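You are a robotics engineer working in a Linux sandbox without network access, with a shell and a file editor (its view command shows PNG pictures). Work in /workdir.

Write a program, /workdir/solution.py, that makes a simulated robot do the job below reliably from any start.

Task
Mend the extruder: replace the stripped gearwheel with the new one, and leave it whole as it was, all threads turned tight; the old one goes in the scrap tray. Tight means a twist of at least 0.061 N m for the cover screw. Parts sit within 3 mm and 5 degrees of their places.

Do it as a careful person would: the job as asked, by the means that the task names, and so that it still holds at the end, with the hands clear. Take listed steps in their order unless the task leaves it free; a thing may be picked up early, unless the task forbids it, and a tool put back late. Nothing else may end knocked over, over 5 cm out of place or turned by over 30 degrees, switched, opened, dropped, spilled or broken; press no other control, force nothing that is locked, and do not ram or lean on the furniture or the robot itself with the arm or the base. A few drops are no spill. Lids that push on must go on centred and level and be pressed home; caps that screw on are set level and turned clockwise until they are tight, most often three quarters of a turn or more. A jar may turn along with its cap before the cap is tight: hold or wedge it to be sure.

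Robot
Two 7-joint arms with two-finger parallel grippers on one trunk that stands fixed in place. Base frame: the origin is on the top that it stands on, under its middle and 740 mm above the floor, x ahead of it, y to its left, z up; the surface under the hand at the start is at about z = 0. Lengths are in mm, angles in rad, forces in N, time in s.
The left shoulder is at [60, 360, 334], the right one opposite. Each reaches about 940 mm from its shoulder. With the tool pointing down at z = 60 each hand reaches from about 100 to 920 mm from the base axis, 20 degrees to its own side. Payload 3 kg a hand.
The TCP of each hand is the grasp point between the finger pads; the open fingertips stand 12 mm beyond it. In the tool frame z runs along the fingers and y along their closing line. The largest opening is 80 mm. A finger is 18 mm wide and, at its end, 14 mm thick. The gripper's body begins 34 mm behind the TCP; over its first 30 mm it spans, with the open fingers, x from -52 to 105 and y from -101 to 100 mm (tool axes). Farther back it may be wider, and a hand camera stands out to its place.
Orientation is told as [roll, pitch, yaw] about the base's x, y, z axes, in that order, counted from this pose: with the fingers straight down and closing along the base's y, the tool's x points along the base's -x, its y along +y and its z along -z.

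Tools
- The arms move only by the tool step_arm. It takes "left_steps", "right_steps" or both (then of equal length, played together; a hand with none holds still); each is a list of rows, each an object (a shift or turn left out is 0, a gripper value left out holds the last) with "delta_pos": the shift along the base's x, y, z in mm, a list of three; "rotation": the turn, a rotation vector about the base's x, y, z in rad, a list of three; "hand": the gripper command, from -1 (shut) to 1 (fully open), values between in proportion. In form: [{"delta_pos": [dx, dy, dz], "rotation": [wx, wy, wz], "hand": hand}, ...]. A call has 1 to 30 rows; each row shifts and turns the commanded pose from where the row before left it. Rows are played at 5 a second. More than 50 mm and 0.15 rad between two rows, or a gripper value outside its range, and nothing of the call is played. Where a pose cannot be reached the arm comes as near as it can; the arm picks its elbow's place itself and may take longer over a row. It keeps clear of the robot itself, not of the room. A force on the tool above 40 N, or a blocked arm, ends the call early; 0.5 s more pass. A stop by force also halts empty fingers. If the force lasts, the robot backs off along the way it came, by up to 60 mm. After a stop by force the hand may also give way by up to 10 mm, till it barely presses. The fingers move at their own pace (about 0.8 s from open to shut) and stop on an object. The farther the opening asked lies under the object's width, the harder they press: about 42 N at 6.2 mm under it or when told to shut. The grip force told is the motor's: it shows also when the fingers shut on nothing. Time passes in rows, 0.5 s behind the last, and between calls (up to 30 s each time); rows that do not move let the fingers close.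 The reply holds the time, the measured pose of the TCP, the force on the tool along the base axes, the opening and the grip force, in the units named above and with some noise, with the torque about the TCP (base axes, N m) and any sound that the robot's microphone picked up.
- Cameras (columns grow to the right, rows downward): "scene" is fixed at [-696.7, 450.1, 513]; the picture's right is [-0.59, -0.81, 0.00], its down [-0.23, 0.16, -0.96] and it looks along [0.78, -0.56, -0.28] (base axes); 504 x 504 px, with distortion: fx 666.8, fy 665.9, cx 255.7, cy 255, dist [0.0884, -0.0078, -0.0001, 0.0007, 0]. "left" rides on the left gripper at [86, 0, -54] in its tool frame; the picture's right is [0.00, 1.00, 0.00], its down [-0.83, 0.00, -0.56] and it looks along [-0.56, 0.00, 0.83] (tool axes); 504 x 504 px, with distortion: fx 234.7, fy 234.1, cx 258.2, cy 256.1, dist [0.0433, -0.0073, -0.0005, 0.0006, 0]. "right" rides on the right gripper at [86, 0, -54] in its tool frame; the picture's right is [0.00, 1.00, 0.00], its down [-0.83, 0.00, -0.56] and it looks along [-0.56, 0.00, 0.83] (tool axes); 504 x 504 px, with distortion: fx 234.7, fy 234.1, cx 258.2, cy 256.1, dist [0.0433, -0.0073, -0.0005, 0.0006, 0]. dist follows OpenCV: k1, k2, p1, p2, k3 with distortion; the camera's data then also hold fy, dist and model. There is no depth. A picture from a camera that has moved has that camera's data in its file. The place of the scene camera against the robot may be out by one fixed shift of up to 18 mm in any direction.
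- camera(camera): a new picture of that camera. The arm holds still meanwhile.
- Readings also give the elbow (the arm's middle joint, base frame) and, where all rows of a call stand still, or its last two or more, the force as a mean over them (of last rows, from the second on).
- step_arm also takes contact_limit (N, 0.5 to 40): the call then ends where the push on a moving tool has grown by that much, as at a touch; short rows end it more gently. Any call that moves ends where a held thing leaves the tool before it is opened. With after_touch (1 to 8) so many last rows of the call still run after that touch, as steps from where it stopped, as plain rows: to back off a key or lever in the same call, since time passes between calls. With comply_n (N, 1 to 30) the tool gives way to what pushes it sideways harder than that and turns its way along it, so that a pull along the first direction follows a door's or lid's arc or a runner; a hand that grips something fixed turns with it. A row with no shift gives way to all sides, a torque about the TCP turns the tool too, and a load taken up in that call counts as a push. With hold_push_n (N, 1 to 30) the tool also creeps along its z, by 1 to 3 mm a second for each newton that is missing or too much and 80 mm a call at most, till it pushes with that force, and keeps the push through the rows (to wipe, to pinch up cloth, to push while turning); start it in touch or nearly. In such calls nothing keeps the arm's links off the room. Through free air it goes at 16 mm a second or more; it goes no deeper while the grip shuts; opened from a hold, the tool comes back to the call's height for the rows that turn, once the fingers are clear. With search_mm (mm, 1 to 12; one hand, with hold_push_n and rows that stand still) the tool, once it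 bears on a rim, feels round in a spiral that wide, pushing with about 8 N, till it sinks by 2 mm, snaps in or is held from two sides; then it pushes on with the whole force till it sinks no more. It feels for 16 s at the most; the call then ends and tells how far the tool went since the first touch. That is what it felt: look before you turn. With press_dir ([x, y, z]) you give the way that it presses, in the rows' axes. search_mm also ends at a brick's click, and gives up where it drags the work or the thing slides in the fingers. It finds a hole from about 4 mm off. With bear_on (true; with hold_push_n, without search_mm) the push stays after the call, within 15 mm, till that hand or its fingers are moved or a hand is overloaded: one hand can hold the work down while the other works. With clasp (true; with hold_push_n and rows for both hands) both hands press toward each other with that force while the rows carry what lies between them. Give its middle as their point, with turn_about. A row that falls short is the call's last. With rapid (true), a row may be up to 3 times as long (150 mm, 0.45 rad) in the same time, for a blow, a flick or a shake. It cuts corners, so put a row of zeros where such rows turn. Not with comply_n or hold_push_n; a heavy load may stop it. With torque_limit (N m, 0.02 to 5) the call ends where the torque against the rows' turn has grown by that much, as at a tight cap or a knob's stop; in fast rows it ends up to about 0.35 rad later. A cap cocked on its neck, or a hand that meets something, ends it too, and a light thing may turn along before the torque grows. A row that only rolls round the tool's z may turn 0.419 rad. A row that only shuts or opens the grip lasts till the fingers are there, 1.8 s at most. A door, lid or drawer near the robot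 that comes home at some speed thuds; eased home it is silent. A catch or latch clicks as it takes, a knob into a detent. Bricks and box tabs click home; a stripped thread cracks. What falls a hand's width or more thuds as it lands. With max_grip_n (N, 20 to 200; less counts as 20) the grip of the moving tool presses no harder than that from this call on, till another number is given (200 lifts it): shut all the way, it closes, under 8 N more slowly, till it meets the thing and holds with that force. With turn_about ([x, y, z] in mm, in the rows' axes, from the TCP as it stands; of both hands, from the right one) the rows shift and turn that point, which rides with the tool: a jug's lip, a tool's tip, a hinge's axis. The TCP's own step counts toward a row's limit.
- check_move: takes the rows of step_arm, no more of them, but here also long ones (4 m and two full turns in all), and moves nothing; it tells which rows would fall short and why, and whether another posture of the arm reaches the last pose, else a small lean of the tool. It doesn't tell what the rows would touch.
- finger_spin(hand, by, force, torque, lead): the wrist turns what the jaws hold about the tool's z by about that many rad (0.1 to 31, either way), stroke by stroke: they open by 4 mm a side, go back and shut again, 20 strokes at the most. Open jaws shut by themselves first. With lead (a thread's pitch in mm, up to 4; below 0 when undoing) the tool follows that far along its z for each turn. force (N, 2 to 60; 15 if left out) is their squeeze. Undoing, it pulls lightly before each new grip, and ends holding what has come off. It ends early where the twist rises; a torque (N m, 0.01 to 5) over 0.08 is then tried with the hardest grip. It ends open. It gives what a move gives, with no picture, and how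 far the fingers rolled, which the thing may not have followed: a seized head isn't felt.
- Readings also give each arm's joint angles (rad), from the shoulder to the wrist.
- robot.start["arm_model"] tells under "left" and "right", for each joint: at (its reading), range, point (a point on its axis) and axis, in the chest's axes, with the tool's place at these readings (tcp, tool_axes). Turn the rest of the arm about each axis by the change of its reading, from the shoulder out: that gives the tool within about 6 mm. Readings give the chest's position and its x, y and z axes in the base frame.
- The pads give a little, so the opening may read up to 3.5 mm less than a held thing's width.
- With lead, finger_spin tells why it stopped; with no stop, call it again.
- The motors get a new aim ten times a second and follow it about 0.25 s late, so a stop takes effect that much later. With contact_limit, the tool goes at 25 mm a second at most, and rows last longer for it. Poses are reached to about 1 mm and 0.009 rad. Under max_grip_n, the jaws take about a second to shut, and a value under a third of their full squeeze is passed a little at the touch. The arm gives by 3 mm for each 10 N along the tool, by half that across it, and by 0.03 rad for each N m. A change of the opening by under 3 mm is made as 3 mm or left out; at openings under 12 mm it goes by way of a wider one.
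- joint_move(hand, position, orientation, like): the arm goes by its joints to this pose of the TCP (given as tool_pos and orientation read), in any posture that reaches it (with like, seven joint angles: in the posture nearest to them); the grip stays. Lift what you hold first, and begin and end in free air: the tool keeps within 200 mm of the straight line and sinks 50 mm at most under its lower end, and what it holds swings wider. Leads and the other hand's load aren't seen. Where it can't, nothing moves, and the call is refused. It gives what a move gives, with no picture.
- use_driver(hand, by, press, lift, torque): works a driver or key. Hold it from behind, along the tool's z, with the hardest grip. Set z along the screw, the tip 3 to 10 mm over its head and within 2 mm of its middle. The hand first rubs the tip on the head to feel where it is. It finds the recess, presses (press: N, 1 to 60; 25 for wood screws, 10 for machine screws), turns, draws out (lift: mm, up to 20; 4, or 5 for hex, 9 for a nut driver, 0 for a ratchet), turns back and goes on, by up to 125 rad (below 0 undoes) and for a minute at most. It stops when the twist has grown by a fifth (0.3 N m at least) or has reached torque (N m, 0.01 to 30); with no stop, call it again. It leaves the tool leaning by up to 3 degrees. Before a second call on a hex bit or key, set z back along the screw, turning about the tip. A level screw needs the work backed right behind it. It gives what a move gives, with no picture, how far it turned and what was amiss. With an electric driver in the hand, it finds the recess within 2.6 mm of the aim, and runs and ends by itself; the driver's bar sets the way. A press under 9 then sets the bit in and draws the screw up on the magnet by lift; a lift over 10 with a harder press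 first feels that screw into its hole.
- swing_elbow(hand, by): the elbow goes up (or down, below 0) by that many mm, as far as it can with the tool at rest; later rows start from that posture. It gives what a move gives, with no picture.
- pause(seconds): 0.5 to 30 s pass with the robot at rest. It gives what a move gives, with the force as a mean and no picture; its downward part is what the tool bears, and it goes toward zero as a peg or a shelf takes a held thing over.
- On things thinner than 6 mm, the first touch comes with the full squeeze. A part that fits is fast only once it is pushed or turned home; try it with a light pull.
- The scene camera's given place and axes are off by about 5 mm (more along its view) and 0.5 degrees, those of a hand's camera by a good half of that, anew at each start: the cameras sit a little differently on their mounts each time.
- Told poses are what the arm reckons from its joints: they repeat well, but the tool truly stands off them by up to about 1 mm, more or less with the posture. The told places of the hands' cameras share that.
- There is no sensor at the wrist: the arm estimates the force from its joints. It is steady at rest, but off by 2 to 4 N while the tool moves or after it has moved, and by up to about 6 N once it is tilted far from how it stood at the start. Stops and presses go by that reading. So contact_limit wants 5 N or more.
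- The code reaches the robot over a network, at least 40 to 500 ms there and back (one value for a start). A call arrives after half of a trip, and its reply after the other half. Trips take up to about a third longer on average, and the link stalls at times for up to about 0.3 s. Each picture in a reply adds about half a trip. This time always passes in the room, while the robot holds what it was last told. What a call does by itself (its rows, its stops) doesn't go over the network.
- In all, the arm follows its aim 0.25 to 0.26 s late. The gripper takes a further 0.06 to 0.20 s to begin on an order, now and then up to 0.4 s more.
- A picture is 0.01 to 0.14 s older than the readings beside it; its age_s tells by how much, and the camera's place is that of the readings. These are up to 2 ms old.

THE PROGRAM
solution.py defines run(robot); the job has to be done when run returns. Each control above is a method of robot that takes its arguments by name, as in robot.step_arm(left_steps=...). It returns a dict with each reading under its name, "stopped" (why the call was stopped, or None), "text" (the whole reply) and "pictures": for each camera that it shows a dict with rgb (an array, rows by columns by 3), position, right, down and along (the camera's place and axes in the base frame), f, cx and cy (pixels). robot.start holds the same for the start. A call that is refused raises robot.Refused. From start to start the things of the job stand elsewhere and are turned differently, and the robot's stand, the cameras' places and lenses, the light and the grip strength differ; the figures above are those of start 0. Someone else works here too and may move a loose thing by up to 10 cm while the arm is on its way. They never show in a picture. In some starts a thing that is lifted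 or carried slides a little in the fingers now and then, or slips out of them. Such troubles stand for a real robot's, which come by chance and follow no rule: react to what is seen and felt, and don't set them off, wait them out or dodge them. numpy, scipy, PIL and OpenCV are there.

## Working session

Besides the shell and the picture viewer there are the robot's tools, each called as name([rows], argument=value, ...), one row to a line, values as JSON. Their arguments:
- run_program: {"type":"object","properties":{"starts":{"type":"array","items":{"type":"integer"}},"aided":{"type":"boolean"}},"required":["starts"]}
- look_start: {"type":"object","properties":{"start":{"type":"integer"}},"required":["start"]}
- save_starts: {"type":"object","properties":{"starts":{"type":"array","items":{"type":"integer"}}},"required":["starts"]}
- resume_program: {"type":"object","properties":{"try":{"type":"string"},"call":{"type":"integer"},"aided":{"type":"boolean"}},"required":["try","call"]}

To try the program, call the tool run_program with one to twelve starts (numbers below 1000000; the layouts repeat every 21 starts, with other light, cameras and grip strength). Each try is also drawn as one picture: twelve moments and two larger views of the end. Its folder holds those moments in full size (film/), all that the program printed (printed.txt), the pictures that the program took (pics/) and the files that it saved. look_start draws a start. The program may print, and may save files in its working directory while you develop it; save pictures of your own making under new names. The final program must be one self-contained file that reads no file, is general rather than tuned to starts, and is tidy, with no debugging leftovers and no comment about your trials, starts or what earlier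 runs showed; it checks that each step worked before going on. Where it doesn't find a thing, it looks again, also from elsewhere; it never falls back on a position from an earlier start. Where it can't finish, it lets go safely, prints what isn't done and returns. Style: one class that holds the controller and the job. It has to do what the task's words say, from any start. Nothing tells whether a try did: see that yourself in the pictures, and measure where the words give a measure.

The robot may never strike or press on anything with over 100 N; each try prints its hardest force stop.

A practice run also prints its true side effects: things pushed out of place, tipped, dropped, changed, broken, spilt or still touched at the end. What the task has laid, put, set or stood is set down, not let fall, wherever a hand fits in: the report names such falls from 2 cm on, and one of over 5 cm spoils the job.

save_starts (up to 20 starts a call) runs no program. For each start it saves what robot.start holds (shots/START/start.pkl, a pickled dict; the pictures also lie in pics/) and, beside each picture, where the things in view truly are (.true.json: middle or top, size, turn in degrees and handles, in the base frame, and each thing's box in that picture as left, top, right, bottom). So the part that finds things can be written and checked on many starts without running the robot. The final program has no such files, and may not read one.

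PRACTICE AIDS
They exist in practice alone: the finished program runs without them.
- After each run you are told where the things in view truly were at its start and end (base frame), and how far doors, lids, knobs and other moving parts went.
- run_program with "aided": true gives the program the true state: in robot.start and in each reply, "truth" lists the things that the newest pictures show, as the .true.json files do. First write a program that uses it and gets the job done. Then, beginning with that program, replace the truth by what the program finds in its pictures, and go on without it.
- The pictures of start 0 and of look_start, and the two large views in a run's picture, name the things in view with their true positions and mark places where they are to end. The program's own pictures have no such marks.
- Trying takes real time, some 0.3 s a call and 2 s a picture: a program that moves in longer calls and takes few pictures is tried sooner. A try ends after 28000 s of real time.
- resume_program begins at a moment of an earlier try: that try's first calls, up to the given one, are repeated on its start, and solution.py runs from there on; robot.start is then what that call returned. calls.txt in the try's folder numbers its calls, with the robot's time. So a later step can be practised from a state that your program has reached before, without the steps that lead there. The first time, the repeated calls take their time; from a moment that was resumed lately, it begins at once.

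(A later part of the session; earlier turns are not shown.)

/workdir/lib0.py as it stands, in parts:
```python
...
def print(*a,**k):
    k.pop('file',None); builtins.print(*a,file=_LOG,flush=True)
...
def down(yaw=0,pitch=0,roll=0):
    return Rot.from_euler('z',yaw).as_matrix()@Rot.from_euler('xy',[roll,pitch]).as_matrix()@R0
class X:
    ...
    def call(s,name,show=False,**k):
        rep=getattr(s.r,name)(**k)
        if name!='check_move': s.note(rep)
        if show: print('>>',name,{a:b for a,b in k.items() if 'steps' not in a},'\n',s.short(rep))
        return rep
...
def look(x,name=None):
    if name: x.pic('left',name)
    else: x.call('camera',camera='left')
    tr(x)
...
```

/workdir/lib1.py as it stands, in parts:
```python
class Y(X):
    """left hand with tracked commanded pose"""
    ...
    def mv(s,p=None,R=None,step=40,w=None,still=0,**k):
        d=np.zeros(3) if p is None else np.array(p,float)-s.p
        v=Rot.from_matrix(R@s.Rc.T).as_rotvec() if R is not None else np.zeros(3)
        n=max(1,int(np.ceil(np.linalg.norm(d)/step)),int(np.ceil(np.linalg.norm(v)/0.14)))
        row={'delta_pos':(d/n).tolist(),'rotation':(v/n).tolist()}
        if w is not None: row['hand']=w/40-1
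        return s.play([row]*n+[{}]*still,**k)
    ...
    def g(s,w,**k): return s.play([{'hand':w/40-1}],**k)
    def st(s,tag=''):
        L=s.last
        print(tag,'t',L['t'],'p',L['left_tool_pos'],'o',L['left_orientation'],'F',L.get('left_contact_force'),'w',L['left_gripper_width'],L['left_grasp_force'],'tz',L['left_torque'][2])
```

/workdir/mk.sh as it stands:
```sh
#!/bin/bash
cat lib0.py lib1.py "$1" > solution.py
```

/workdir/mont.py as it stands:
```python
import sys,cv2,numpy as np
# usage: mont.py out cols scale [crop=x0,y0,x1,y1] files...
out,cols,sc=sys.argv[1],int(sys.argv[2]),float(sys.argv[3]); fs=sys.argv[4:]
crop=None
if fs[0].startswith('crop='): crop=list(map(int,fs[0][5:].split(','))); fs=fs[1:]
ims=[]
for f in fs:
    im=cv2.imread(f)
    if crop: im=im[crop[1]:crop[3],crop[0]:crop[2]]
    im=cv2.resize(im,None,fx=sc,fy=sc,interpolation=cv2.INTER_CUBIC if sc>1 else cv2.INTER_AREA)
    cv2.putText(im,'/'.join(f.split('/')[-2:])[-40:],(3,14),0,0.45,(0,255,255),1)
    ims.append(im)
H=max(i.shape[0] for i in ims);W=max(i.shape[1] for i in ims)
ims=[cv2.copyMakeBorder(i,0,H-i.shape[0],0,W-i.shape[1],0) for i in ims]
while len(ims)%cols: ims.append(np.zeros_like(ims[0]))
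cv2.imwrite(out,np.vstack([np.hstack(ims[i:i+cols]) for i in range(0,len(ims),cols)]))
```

```bash
cd /workdir && d=$(ls -d runs/* | tail -1); echo $d; cat $d/log.txt; cd $d; python3 ../../mont.py ../../tmp/m.png 3 1 down.png parked.png cov1.png in1.png in2.png in3.png in4.png in5.png; tail -3 calls.txt
```

```text
runs/017_start6
start t 186.0 p [252.3, -205.2, 115.1] o [0.0, 0.0, -1.574] F [-0.6, 0.0, 0.0] w 39.4 31.7 tz -0.06
STOP stopped in row 8 (left hand): the force on the tool changed by as much as was asked; the commanded pose now lies on the row's line, as far along as the tool got []
down t 191.8 p [150.2, -100.3, 17.1] o [0.0, 0.0, -1.574] F [-0.7, 0.7, 2.8] w 39.4 31.9 tz -0.05
   T gear [318, -357, 16] y18.0 t0 ; cove [150, -100, 8] y-90.0 t0 ; scre [150, -73, 13] y52.0 t0 ; scre [151, -127, 13] y-22.0 t0 ; old [253, -210, 62] y-90.0 t0 ; body [253, -205, 37] y-90.0 t0
   T gear [318, -357, 16] y18.0 t0 ; cove [150, -100, 8] y-90.0 t0 ; scre [150, -73, 13] y52.0 t0 ; scre [151, -127, 13] y-22.0 t0 ; old [253, -210, 62] y-90.0 t0 ; body [253, -205, 37] y-90.0 t0
   T gear [318, -357, 16] y18.0 t0 ; cove [150, -100, 8] y-90.0 t0 ; scre [150, -73, 13] y52.0 t0 ; scre [151, -127, 13] y-22.0 t0 ; old [253, -210, 62] y-90.0 t0 ; body [253, -205, 37] y-90.0 t0
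   T gear [318, -357, 16] y18.0 t0 ; cove [150, -100, 8] y-90.0 t0 ; scre [150, -73, 13] y52.0 t0 ; scre [151, -127, 13] y-22.0 t0 ; old [253, -210, 62] y-90.0 t0 ; body [253, -205, 37] y-90.0 t0
   T gear [318, -357, 16] y18.0 t0 ; cove [150, -100, 8] y-90.0 t0 ; scre [150, -73, 13] y52.0 t0 ; scre [151, -127, 13] y-22.0 t0 ; old [253, -210, 62] y-90.0 t0 ; body [253, -205, 37] y-90.0 t0
   T gear [318, -357, 16] y18.0 t0 ; cove [150, -100, 8] y-90.0 t0 ; scre [150, -73, 13] y52.0 t0 ; scre [151, -127, 13] y-22.0 t0 ; old [253, -210, 62] y-90.0 t0 ; body [253, -205, 37] y-90.0 t0
   T gear [318, -357, 16] y18.0 t0 ; cove [150, -100, 8] y-90.0 t0 ; scre [150, -73, 13] y52.0 t0 ; scre [151, -127, 13] y-22.0 t0 ; old [253, -210, 62] y-90.0 t0 ; body [253, -205, 37] y-90.0 t0
   T gear [318, -357, 16] y18.0 t0 ; cove [150, -100, 8] y-90.0 t0 ; scre [150, -73, 13] y52.0 t0 ; scre [151, -127, 13] y-22.0 t0 ; old [253, -210, 62] y-90.0 t0 ; body [253, -205, 37] y-90.0 t0
   T gear [318, -357, 16] y18.0 t0 ; cove [150, -100, 8] y-90.0 t0 ; scre [150, -73, 13] y52.0 t0 ; scre [151, -127, 13] y-22.0 t0 ; old [253, -210, 62] y-90.0 t0 ; body [253, -205, 37] y-90.0 t0
119 210.5 s camera
120 211.9 s step_arm
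121 215.2 s step_arm
```

View /workdir/tmp/m.png

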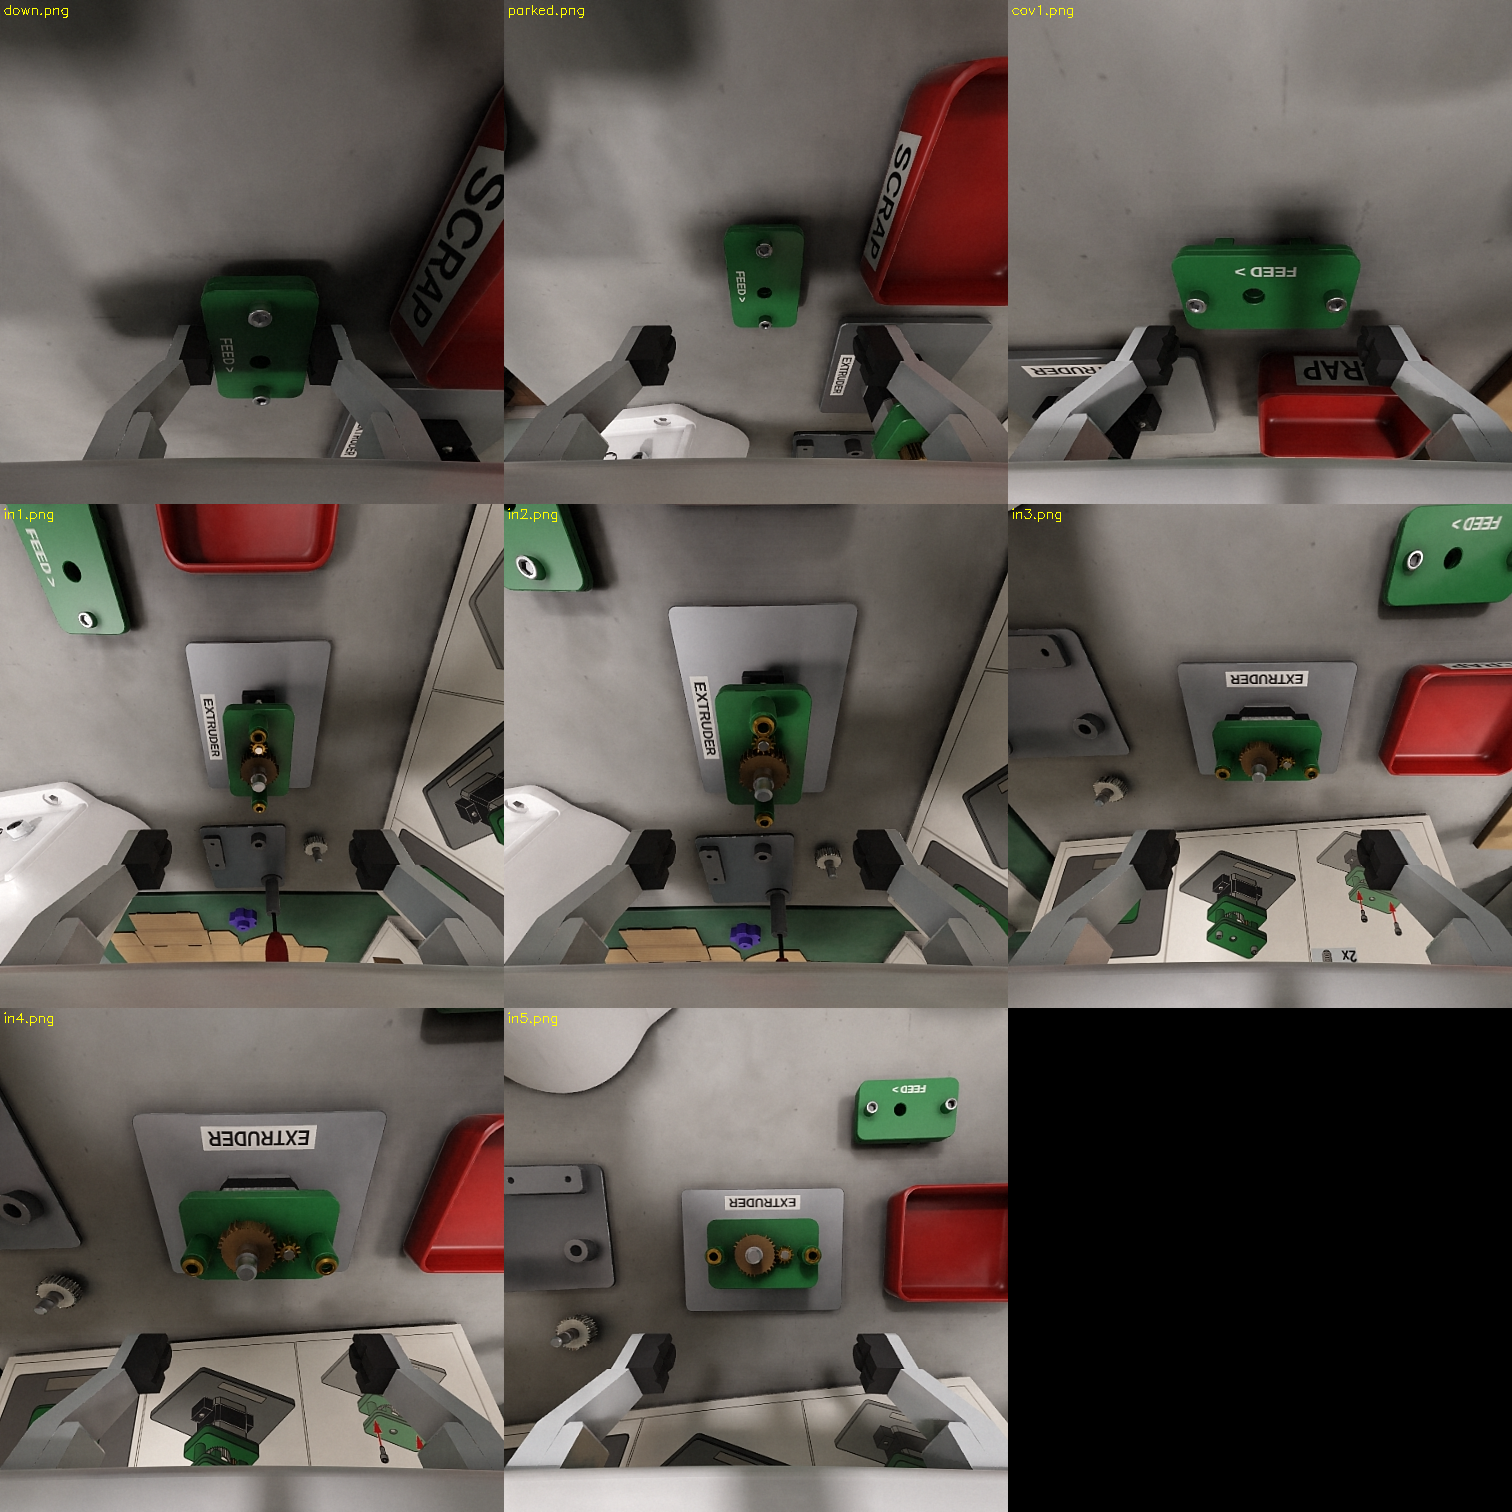

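```bash
cd /workdir/runs/017_start6; python3 - <<'E'
import cv2,numpy as np
def c(f,x0,y0,w,h,s):
    im=cv2.imread(f)[y0:y0+h,x0:x0+w]; im=cv2.resize(im,None,fx=s,fy=s,interpolation=cv2.INTER_CUBIC); return (255*(im/255.)**0.7).astype(np.uint8)
a=c('in4.png',165,170,190,120,4); b=c('in5.png',165,190,190,120,4); d=c('in4.png',0,235,95,60+40,8)[:480]; e=c('in2.png',170,200,190,120,4)
d=c('in4.png',10,255,95,60,8)
cv2.imwrite('../../tmp/m.png',np.vstack([np.hstack([a,b]),np.hstack([d,e])]))
E
```

```text
(no output)
```

View /workdir/tmp/m.png

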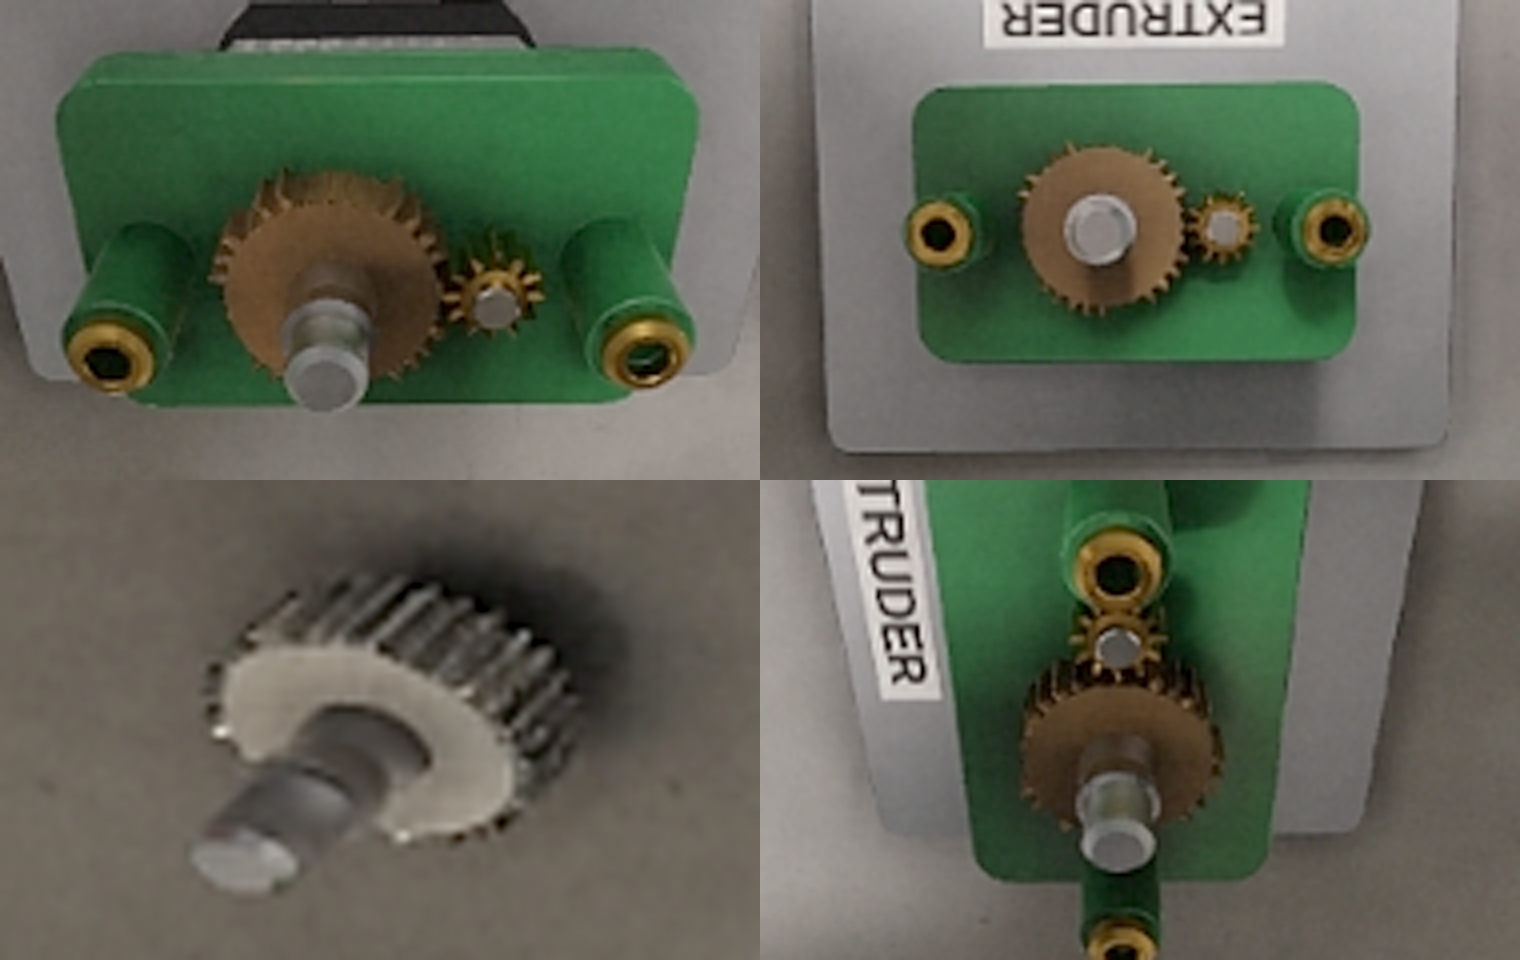

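```bash
cd /workdir && cat > e13.py <<'E'
@safe
def run(robot):
    x=Y(robot); h='left'
    D=down(-np.pi/2)
    x.mv([253,-210,110],D,w=40)
    x.mv([253,-210,67],step=10); look(x,'a0')
    x.g(0); x.st('grip'); look(x,'a1')
    x.mv([253,-210,85],step=3,still=2); x.st('up'); look(x,'a2')
    x.mv([253,-210,115],step=10); look(x,'a3')
    x.mv([248,-55,115]); x.mv([248,-55,35],step=20)
    x.mv([248,-55,15],step=1.5,contact_limit=6); x.st('down'); look(x,'a4')
    x.g(40); x.mv([248,-55,130],step=20,w=80); look(x,'a5')
    x.mv([253,-225,110]); look(x,'a6')
    x.mv([295,-205,110],down(0,0.5)); look(x,'a7')
    x.mv([253,-225,130],D)
    x.mv([318,-357,130],D); 
    x.mv([318,-357,60],D,w=45); look(x,'a8')
    print(x.call('check_move',left_steps=[{'delta_pos':[0,0,-40]}])['text'][:300])
E
./mk.sh e13.py
```

```text
(no output)
```

resume_program(try="017_start6", call=121, aided=true)

```text
start 6: the program ran to its end; ended at 246 s after 25 calls; force stops 0; side effects: ex scrap was pushed out of place; picture: runs/018_start6/film.png
truly, at the start (base frame, mm): gearwheel middle [318.0, -357.0, 16.0], turned 18.0 degrees; extruder cover middle [253.0, -205.0, 70.0], turned -90.0 degrees; cover screw middle [253.0, -178.0, 75.0], turned -90.0 degrees; cover screw middle [253.0, -232.0, 75.0], turned -90.0 degrees; stripped gearwheel middle [253.0, -210.0, 62.0], turned -90.0 degrees; scrap top [248.0, -55.0, 4.0], turned -90.0 degrees; red hex driver middle [270.0, -441.0, 78.0], turned -88.0 degrees; blue hex driver middle [363.0, 90.0, 83.0], turned -90.0 degrees; extruder leaflet middle [478.0, -230.0, 133.0], turned -84.0 degrees; tool stand middle [235.0, -396.0, 23.0], turned -88.0 degrees; purple knob middle [225.0, -551.0, 10.0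], turned -75.0 degrees; fan grille middle [258.0, 105.0, 16.0], turned -90.0 degrees; scrap tray middle [248.0, -55.0, 13.0], turned -90.0 degrees; front cowl middle [345.0, 205.0, 15.0], turned -90.0 degrees; extruder body middle [253.0, -205.0, 37.0], turned -90.0 degrees; print head leaflet middle [532.0, 335.0, 133.0], turned -90.0 degrees
truly, at the end (base frame, mm): gearwheel middle [319.0, -297.0, 14.0], turned 9.0 degrees; extruder cover middle [150.0, -100.0, 8.0], turned -90.0 degrees; cover screw middle [150.0, -73.0, 13.0], turned 52.0 degrees; cover screw middle [151.0, -127.0, 13.0], turned -22.0 degrees; stripped gearwheel middle [328.0, -395.0, 18.0], turned -66.0 degrees; scrap top [340.0, -359.0, 15.0], turned -103.0 degrees; scrap tray middle [340.0, -361.0, 24.0], turned -103.0 degrees; tool stand middle [235.0, -396.0, 23.0], turned -88.0 degrees; red hex driver middle [270.0, -441.0, 78.0], turned -88.0 degrees; extruder body middle [253.0, -205.0, 37.0], turned -90.0 degrees; extruder leaflet middle [478.0, -230.0, 133.0], turned -84.0 degrees; purple knob middle [225.0, -551.0, 10.0], turned -75.0 degrees; brown mailer left lid wing middle [276.0, -652.0, 2.0], turned to 0.0 degrees (shut 90.0, open 0.0); brown mailer left inner wall middle [95.0, -568.0, 2.0], turned to 0.0 degrees (shut 90.0, open 0.0); brown mailer left back ear middle [184.0, -638.0, 2.0], turned to 0.0 degrees (shut 90.0, open 0.0); brown mailer left wall top middle [95.0, -600.0, 2.0], turned to 0.0 degrees (shut 90.0, open 0.0)
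truly, parts that move: brown mailer left inner wall turns from 90 (shut) to 0 (open) degrees: 0 at the start, 0 to 0 on the way, 0 at the end; brown mailer left wall top turns from 90 (shut) to 0 (open) degrees: 0 at the start, 0 to 0 on the way, 0 at the end; brown mailer left back ear turns from 90 (shut) to 0 (open) degrees: 0 at the start, 0 to 0 on the way, 0 at the end; brown mailer left lid wing turns from 90 (shut) to 0 (open) degrees: 0 at the start, 0 to 0 on the way, 0 at the end; brown mailer left outer wall turns from 90 (shut) to 0 (open) degrees: 0 at the start, 0 to 0 on the way, 0 at the end; brown mailer tuck flap turns from 90 (shut) to 0 (open) degrees: -0 at the start, -0 to -0 on the way, -0 at the end; brown mailer lid turns from 90 (shut) to 0 (open) degrees: -0 at the start, -0 to -0 on the way, -0 at the end
```

```bash
cd /workdir && d=$(ls -d runs/* | tail -1); echo $d; cat $d/log.txt | sed 's/; cove.*; old/; old/'; cd $d; python3 ../../mont.py ../../tmp/m.png 3 1 a?.png; tail -3 calls.txt
```

```text
runs/018_start6
   T gear [318, -357, 16] y18.0 t0 ; old [253, -210, 62] y-90.0 t0 ; body [253, -205, 37] y-90.0 t0
grip t 220.0 p [252.5, -209.5, 67.8] o [-0.001, 0.0, -1.568] F [-0.5, -0.4, 3.7] w 23.9 32.5 tz 0.11
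   T gear [318, -357, 16] y18.0 t0 ; old [252, -210, 62] y-90.0 t1 ; body [253, -205, 37] y-90.0 t0
up t 222.7 p [252.7, -209.0, 85.3] o [-0.001, 0.002, -1.568] F [-0.9, -0.2, -0.4] w 23.9 32.2 tz -0.08
   T cove [150, -100, 8] y-90.0 t0 ; scre [150, -73, 13] y52.0 t0 ; scre [151, -127, 13] y-22.0 t0 ; old [253, -210, 79] y-90.0 t1 ; body [253, -205, 37] y-90.0 t0
   T cove [150, -100, 8] y-90.0 t0 ; scre [150, -73, 13] y52.0 t0 ; scre [151, -127, 13] y-22.0 t0 ; old [253, -210, 109] y-90.0 t1 ; body [253, -205, 37] y-90.0 t0
STOP stopped in row 9 (left hand): the force on the tool changed by as much as was asked; the commanded pose now lies on the row's line, as far along as the tool got []
down t 230.2 p [248.1, -54.4, 25.4] o [0.004, 0.0, -1.568] F [-1.0, 1.3, 1.7] w 23.9 31.8 tz -0.01
   T cove [150, -100, 8] y-90.0 t0 ; scre [150, -73, 13] y52.0 t0 ; scre [151, -127, 13] y-22.0 t0 ; old [248, -55, 20] y-90.0 t1 ; body [253, -205, 37] y-90.0 t0
   T gear [318, -357, 16] y18.0 t0 ; old [248, -56, 115] y-90.0 t0 ; body [253, -205, 37] y-90.0 t0
   T cove [150, -100, 8] y-90.0 t0 ; scre [150, -73, 13] y52.0 t0 ; scre [151, -127, 13] y-22.0 t0 ; old [253, -226, 95] y-90.0 t0 ; body [253, -205, 37] y-90.0 t0
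   T gear [318, -357, 16] y18.0 t0 ; old [320, -189, 78] y-4.0 t64 ; body [253, -205, 37] y-90.0 t0
   T gear [319, -297, 14] y9.0 t35 ; old [328, -395, 18] y-66.0 t127 ; body [253, -205, 37] y-90.0 t0
every row is in reach
144 245.2 s step_arm
145 245.4 s camera
146 245.7 s check_move
```

View /workdir/tmp/m.png

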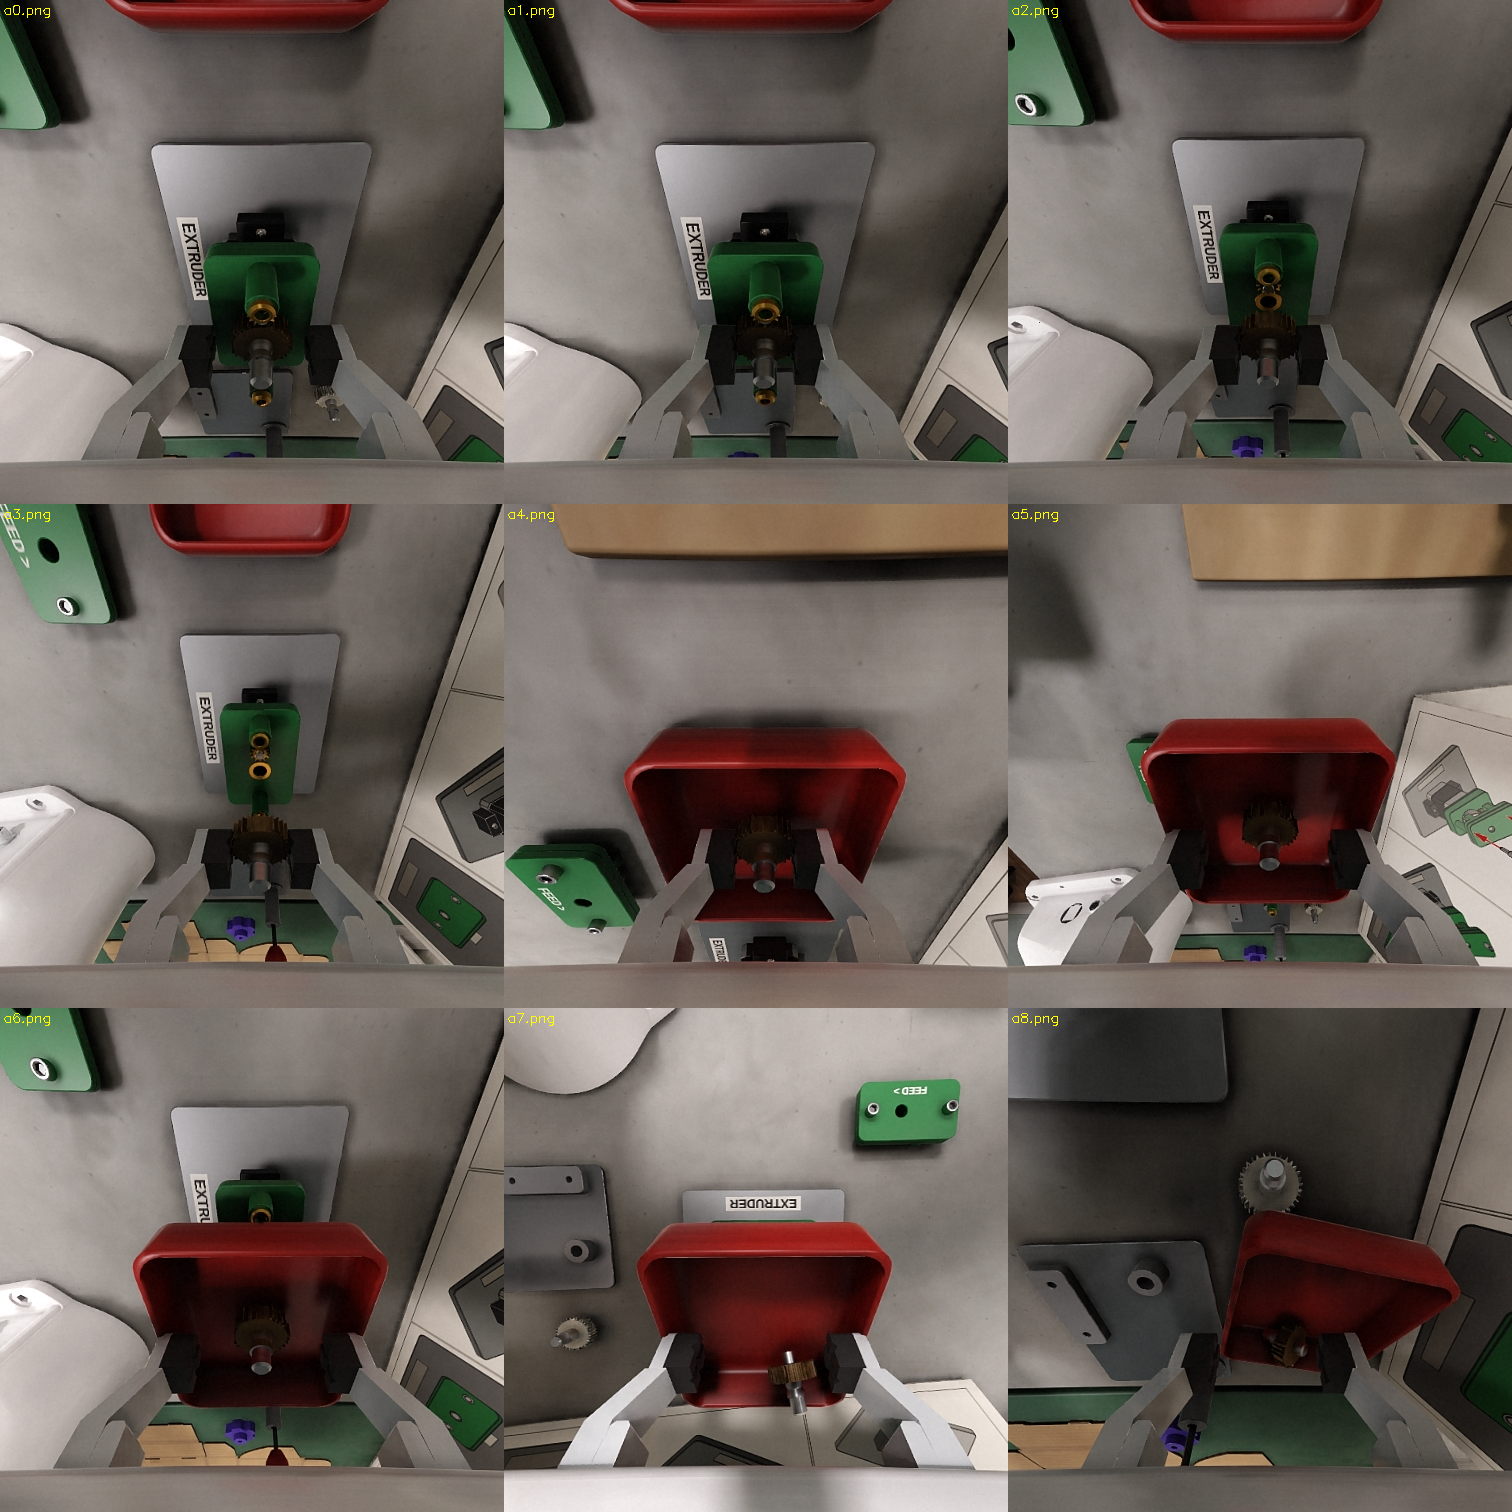

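```bash
cd /workdir && sed -n 132,137p runs/018_start6/calls.txt; cat > e14.py <<'E'
@safe
def run(robot):
    x=Y(robot); h='left'
    D=down(-np.pi/2)
    x.mv([248,-55,130],step=20); x.g(80)
    x.mv([253,-225,110],D); look(x,'a0')
    x.mv([295,-205,110],down(0,0.5)); look(x,'a1')
    x.mv([253,-225,130],D)
    x.mv([318,-357,130],D); 
    x.mv([318,-357,60],D,w=45); look(x,'a2')
    x.mv([318,-357,21],D,step=10); look(x,'a3')
    x.g(0); x.st('grip'); look(x,'a4')
    x.mv([318,-357,125],D,step=15); look(x,'a5')
    x.mv([253,-210,125],D,step=25); 
    x.mv([253,-210,90],D,step=10); look(x,'a6')
    x.mv([253,-210,64],step=1,contact_limit=6); x.st('down'); look(x,'a7')
E
./mk.sh e14.py
```

```text
132 227.8 s step_arm
133 230.2 s step_arm
134 230.4 s camera
135 231.8 s step_arm
136 233.7 s step_arm
137 233.9 s camera
```

resume_program(try="018_start6", call=135, aided=true)

```text
start 6: the program ran to its end; ended at 263 s after 21 calls; force stops 0; side effects: ex gear is still touched; picture: runs/019_start6/film.png
truly, at the start (base frame, mm): gearwheel middle [318.0, -357.0, 16.0], turned 18.0 degrees; extruder cover middle [253.0, -205.0, 70.0], turned -90.0 degrees; cover screw middle [253.0, -178.0, 75.0], turned -90.0 degrees; cover screw middle [253.0, -232.0, 75.0], turned -90.0 degrees; stripped gearwheel middle [253.0, -210.0, 62.0], turned -90.0 degrees; scrap top [248.0, -55.0, 4.0], turned -90.0 degrees; red hex driver middle [270.0, -441.0, 78.0], turned -88.0 degrees; blue hex driver middle [363.0, 90.0, 83.0], turned -90.0 degrees; extruder leaflet middle [478.0, -230.0, 133.0], turned -84.0 degrees; tool stand middle [235.0, -396.0, 23.0], turned -88.0 degrees; purple knob middle [225.0, -551.0, 10.0], turned -75.0 degrees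; fan grille middle [258.0, 105.0, 16.0], turned -90.0 degrees; scrap tray middle [248.0, -55.0, 13.0], turned -90.0 degrees; front cowl middle [345.0, 205.0, 15.0], turned -90.0 degrees; extruder body middle [253.0, -205.0, 37.0], turned -90.0 degrees; print head leaflet middle [532.0, 335.0, 133.0], turned -90.0 degrees
truly, at the end (base frame, mm): gearwheel middle [253.0, -210.0, 62.0], turned 18.0 degrees; extruder cover middle [150.0, -100.0, 8.0], turned -90.0 degrees; cover screw middle [150.0, -73.0, 13.0], turned 52.0 degrees; cover screw middle [151.0, -127.0, 13.0], turned -22.0 degrees; stripped gearwheel middle [248.0, -55.0, 20.0], turned -90.0 degrees; scrap top [248.0, -55.0, 4.0], turned -90.0 degrees; extruder body middle [253.0, -205.0, 37.0], turned -90.0 degrees; scrap tray middle [248.0, -55.0, 13.0], turned -90.0 degrees; tool stand middle [235.0, -396.0, 23.0], turned -88.0 degrees; extruder leaflet middle [478.0, -230.0, 133.0], turned -84.0 degrees; red hex driver middle [270.0, -441.0, 78.0], turned -88.0 degrees; fan grille middle [258.0, 105.0, 16.0], turned -90.0 degrees; blue hex driver middle [363.0, 90.0, 83.0], turned -90.0 degrees; purple knob middle [225.0, -551.0, 10.0], turned -75.0 degrees; cowl screw middle [253.0, 179.0, 17.0], turned -90.0 degrees; brown mailer left inner wall middle [95.0, -568.0, 2.0], turned to 0.0 degrees (shut 90.0, open 0.0)
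truly, parts that move: brown mailer left back ear turns from 90 (shut) to 0 (open) degrees: 0 at the start, 0 to 0 on the way, 0 at the end; brown mailer left inner wall turns from 90 (shut) to 0 (open) degrees: 0 at the start, 0 to 0 on the way, 0 at the end; brown mailer left wall top turns from 90 (shut) to 0 (open) degrees: 0 at the start, 0 to 0 on the way, 0 at the end; brown mailer left lid wing turns from 90 (shut) to 0 (open) degrees: 0 at the start, 0 to 0 on the way, 0 at the end; brown mailer left outer wall turns from 90 (shut) to 0 (open) degrees: 0 at the start, 0 to 0 on the way, 0 at the end; brown mailer tuck flap turns from 90 (shut) to 0 (open) degrees: -0 at the start, -0 to -0 on the way, -0 at the end; brown mailer lid turns from 90 (shut) to 0 (open) degrees: -0 at the start, -0 to -0 on the way, -0 at the end
```

```bash
cd /workdir && d=$(ls -d runs/* | tail -1); echo $d; cat $d/log.txt | sed 's/; cove.*; old/; old/'; cd $d; python3 ../../mont.py ../../tmp/m.png 4 1.5 crop=135,180,385,430 a?.png; tail -3 calls.txt
```

```text
runs/019_start6
   T gear [318, -357, 16] y18.0 t0 ; cove [150, -100, 8] y-90.0 t0 ; scre [150, -73, 13] y52.0 t0 ; scre [151, -127, 13] y-22.0 t0 ; body [253, -205, 37] y-90.0 t0
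   T gear [318, -357, 16] y18.0 t0 ; old [248, -55, 20] y-90.0 t0 ; body [253, -205, 37] y-90.0 t0
   T gear [318, -357, 16] y18.0 t0 ; cove [150, -100, 8] y-90.0 t0 ; scre [150, -73, 13] y52.0 t0 ; scre [151, -127, 13] y-22.0 t0 ; body [253, -205, 37] y-90.0 t0
   T gear [318, -357, 16] y18.0 t0 ; cove [150, -100, 8] y-90.0 t0 ; scre [150, -73, 13] y52.0 t0 ; scre [151, -127, 13] y-22.0 t0 ; body [253, -205, 37] y-90.0 t0
grip t 249.8 p [318.0, -357.0, 20.5] o [-0.002, 0.0, -1.572] F [-0.6, 1.7, 2.4] w 24.3 32.4 tz 0.11
   T gear [318, -357, 16] y18.0 t0 ; cove [150, -100, 8] y-90.0 t0 ; scre [150, -73, 13] y52.0 t0 ; scre [151, -127, 13] y-22.0 t0 ; body [253, -205, 37] y-90.0 t0
   T gear [317, -357, 120] y18.0 t0 ; cove [150, -100, 8] y-90.0 t0 ; scre [150, -73, 13] y52.0 t0 ; scre [151, -127, 13] y-22.0 t0 ; body [253, -205, 37] y-90.0 t0
   T gear [252, -210, 85] y18.0 t0 ; cove [150, -100, 8] y-90.0 t0 ; scre [150, -73, 13] y52.0 t0 ; scre [151, -127, 13] y-22.0 t0 ; body [253, -205, 37] y-90.0 t0
down t 262.5 p [252.7, -210.3, 66.5] o [0.0, 0.0, -1.572] F [-1.7, 1.9, 7.0] w 24.3 32.0 tz 0.05
   T gear [253, -210, 62] y18.0 t0 ; cove [150, -100, 8] y-90.0 t0 ; scre [150, -73, 13] y52.0 t0 ; scre [151, -127, 13] y-22.0 t0 ; body [253, -205, 37] y-90.0 t0
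154 256.3 s camera
155 262.5 s step_arm
156 262.7 s camera
```

View /workdir/tmp/m.png

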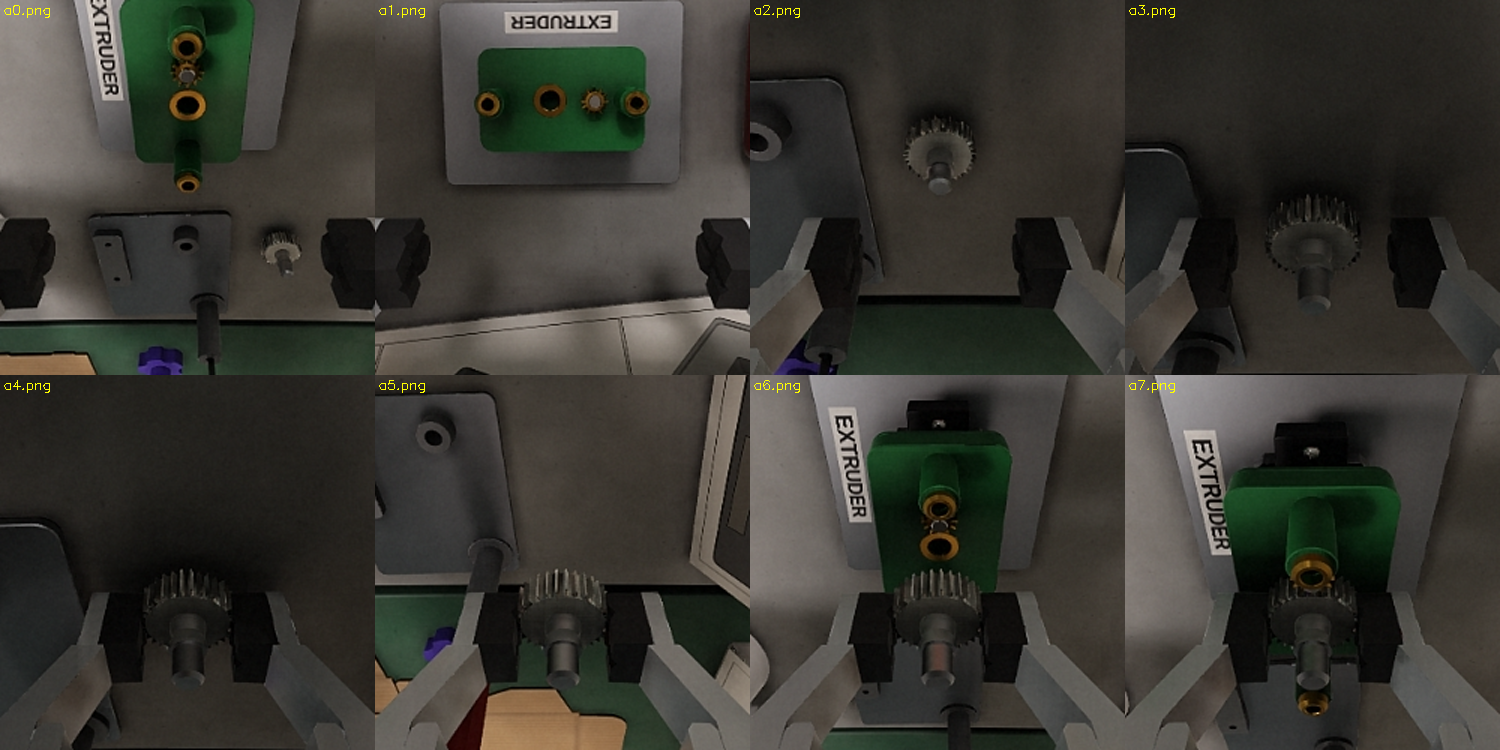

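```bash
cd /workdir && cat > e15.py <<'E'
def g(x):
    x.call('camera',camera='left')
    return ' '.join(f"{t['name'][:4]}{t['centre']} y{t['yaw']} t{t['tilt']}" for t in x.last['truth'] if t['name'] in('gearwheel','extruder body'))
@safe
def run(robot):
    x=Y(robot); h='left'
    for dy,ox,oy in [(6,0,0),(3,0,0),(9,0,0),(0,1,0),(0,-1.5,0),(0,0,-1.5),(0,0,1.5),(0,2,0),(0,0,-2.5)]:
        D=down(-np.pi/2+np.radians(dy))
        x.mv([x.p[0],x.p[1],80],step=5)
        x.mv([253+ox,-210+oy,80],D)
        x.mv([253+ox,-210+oy,64.5],step=1,contact_limit=6,still=2); x.st(str((dy,ox,oy))); print('     ',g(x))
    x.mv([x.p[0],x.p[1],80],step=5)
    x.mv([253,-210,80],down(-np.pi/2))
    x.mv([253,-210,64.5],step=1,contact_limit=6,still=2); x.st('last'); print('     ',g(x))
    x.g(36); print('     ',g(x))
    x.mv([253,-210,120],step=10)
    look(x,'a0')
E
./mk.sh e15.py
```

```text
(no output)
```

resume_program(try="019_start6", call=155, aided=true)

```text
start 6: the program ran to its end; ended at 320 s after 44 calls; force stops 0; side effects: none; picture: runs/020_start6/film.png
truly, at the start (base frame, mm): gearwheel middle [318.0, -357.0, 16.0], turned 18.0 degrees; extruder cover middle [253.0, -205.0, 70.0], turned -90.0 degrees; cover screw middle [253.0, -178.0, 75.0], turned -90.0 degrees; cover screw middle [253.0, -232.0, 75.0], turned -90.0 degrees; stripped gearwheel middle [253.0, -210.0, 62.0], turned -90.0 degrees; scrap top [248.0, -55.0, 4.0], turned -90.0 degrees; red hex driver middle [270.0, -441.0, 78.0], turned -88.0 degrees; blue hex driver middle [363.0, 90.0, 83.0], turned -90.0 degrees; extruder leaflet middle [478.0, -230.0, 133.0], turned -84.0 degrees; tool stand middle [235.0, -396.0, 23.0], turned -88.0 degrees; purple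 knob middle [225.0, -551.0, 10.0], turned -75.0 degrees; fan grille middle [258.0, 105.0, 16.0], turned -90.0 degrees; scrap tray middle [248.0, -55.0, 13.0], turned -90.0 degrees; front cowl middle [345.0, 205.0, 15.0], turned -90.0 degrees; extruder body middle [253.0, -205.0, 37.0], turned -90.0 degrees; print head leaflet middle [532.0, 335.0, 133.0], turned -90.0 degrees
truly, at the end (base frame, mm): gearwheel middle [251.0, -214.0, 65.0], turned 13.0 degrees; extruder cover middle [150.0, -100.0, 8.0], turned -90.0 degrees; cover screw middle [150.0, -73.0, 13.0], turned 52.0 degrees; cover screw middle [151.0, -127.0, 13.0], turned -22.0 degrees; stripped gearwheel middle [248.0, -55.0, 20.0], turned -90.0 degrees; scrap top [248.0, -55.0, 4.0], turned -90.0 degrees; extruder body middle [253.0, -205.0, 37.0], turned -90.0 degrees; scrap tray middle [248.0, -55.0, 13.0], turned -90.0 degrees; extruder leaflet middle [478.0, -230.0, 133.0], turned -84.0 degrees; tool stand middle [235.0, -396.0, 23.0], turned -88.0 degrees; red hex driver middle [270.0, -441.0, 78.0], turned -88.0 degrees; blue hex driver middle [363.0, 90.0, 83.0], turned -90.0 degrees; fan grille middle [258.0, 105.0, 16.0], turned -90.0 degrees; purple knob middle [225.0, -551.0, 10.0], turned -75.0 degrees; cowl screw middle [253.0, 179.0, 17.0], turned -90.0 degrees; brown mailer left inner wall middle [95.0, -568.0, 2.0], turned to 0.0 degrees (shut 90.0, open 0.0)
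truly, parts that move: brown mailer left back ear turns from 90 (shut) to 0 (open) degrees: 0 at the start, 0 to 0 on the way, 0 at the end; brown mailer left lid wing turns from 90 (shut) to 0 (open) degrees: 0 at the start, 0 to 0 on the way, 0 at the end; brown mailer left outer wall turns from 90 (shut) to 0 (open) degrees: 0 at the start, 0 to 0 on the way, 0 at the end; brown mailer tuck flap turns from 90 (shut) to 0 (open) degrees: -0 at the start, -0 to -0 on the way, -0 at the end; brown mailer lid turns from 90 (shut) to 0 (open) degrees: -0 at the start, -0 to -0 on the way, -0 at the end; brown mailer left inner wall turns from 90 (shut) to 0 (open) degrees: 0 at the start, 0 to 0 on the way, 0 at the end; brown mailer left wall top turns from 90 (shut) to 0 (open) degrees: 0 at the start, 0 to 0 on the way, 0 at the end
```

```bash
cd /workdir && d=$(ls -d runs/* | tail -1); echo $d; cat $d/log.txt | sed 's/; cove.*; old/; old/' | cut -c1-130; tail -1 $d/calls.txt
```

```text
runs/020_start6
STOP stopped in row 15 (left hand): the force on the tool changed by as much as was asked; the commanded pose now lies on the row'
(6, 0, 0) t 268.3 p [252.7, -210.2, 66.6] o [-0.002, 0.002, -1.469] F [-1.6, -0.8, 2.1] w 24.3 32.1 tz 0.03
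      gear[253.0, -210.0, 62.0] y24.0 t0 extr[253.0, -205.0, 37.0] y-90.0 t0
STOP stopped in row 9 (left hand): the force on the tool changed by as much as was asked; the commanded pose now lies on the row's
(3, 0, 0) t 273.2 p [253.3, -209.6, 74.6] o [0.006, -0.003, -1.513] F [-0.8, -0.2, 3.5] w 24.3 32.1 tz 0.05
      gear[253.0, -209.0, 69.0] y21.0 t0 extr[253.0, -205.0, 37.0] y-90.0 t0
STOP stopped in row 17 (left hand): the force on the tool changed by as much as was asked; the commanded pose now lies on the row'
(9, 0, 0) t 279.6 p [252.8, -210.4, 66.5] o [-0.003, 0.002, -1.419] F [0.0, 0.8, 3.1] w 24.3 32.5 tz 0.03
      gear[253.0, -210.0, 62.0] y27.0 t1 extr[253.0, -205.0, 37.0] y-90.0 t0
STOP stopped in row 9 (left hand): the force on the tool changed by as much as was asked; the commanded pose now lies on the row's
(0, 1, 0) t 284.8 p [254.4, -209.8, 73.5] o [0.002, -0.002, -1.571] F [-0.7, 0.9, 2.6] w 24.3 32.2 tz 0.03
      gear[254.0, -210.0, 69.0] y18.0 t0 extr[253.0, -205.0, 37.0] y-90.0 t0
STOP stopped in row 9 (left hand): the force on the tool changed by as much as was asked; the commanded pose now lies on the row's
(0, -1.5, 0) t 289.6 p [251.6, -210.5, 73.3] o [0.002, -0.002, -1.571] F [-1.2, -0.9, 3.3] w 24.2 32.1 tz 0.06
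      gear[251.0, -210.0, 68.0] y18.0 t0 extr[253.0, -205.0, 37.0] y-90.0 t0
STOP stopped in row 17 (left hand): the force on the tool changed by as much as was asked; the commanded pose now lies on the row'
(0, 0, -1.5) t 296.0 p [253.0, -210.6, 66.6] o [0.002, -0.002, -1.571] F [-1.8, 1.0, 2.9] w 24.2 31.5 tz 0.06
      gear[253.0, -210.0, 62.0] y18.0 t0 extr[253.0, -205.0, 37.0] y-90.0 t0
STOP stopped in row 10 (left hand): the force on the tool changed by as much as was asked; the commanded pose now lies on the row'
(0, 0, 1.5) t 301.2 p [253.2, -208.8, 73.5] o [0.002, 0.0, -1.571] F [-1.9, -0.1, 2.9] w 24.2 32.3 tz 0.07
      gear[253.0, -209.0, 68.0] y18.0 t6 extr[253.0, -205.0, 37.0] y-90.0 t0
STOP stopped in row 10 (left hand): the force on the tool changed by as much as was asked; the commanded pose now lies on the row'
(0, 2, 0) t 306.3 p [254.3, -209.6, 73.6] o [0.002, -0.002, -1.571] F [-1.7, 0.6, 3.7] w 24.2 32.3 tz 0.0
      gear[254.0, -210.0, 69.0] y18.0 t6 extr[253.0, -205.0, 37.0] y-90.0 t0
STOP stopped in row 10 (left hand): the force on the tool changed by as much as was asked; the commanded pose now lies on the row'
(0, 0, -2.5) t 311.4 p [253.4, -212.5, 73.4] o [-0.005, 0.004, -1.571] F [-2.1, 0.5, 1.8] w 24.2 32.1 tz 0.04
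      gear[253.0, -212.0, 68.0] y18.0 t6 extr[253.0, -205.0, 37.0] y-90.0 t0
STOP stopped in row 8 (left hand): the force on the tool changed by as much as was asked; the commanded pose now lies on the row's
last t 316.0 p [252.7, -210.0, 73.4] o [0.002, -0.001, -1.571] F [-0.7, 0.1, 2.0] w 24.2 31.4 tz 0.03
      gear[253.0, -210.0, 68.0] y18.0 t6 extr[253.0, -205.0, 37.0] y-90.0 t0
      gear[251.0, -214.0, 65.0] y13.0 t23 extr[253.0, -205.0, 37.0] y-90.0 t0
   T gear [251, -214, 65] y13.0 t23 ; cove [150, -100, 8] y-90.0 t0 ; scre [150, -73, 13] y52.0 t0 ; scre [151, -127, 13] y-22.0 t
199 319.6 s camera
```

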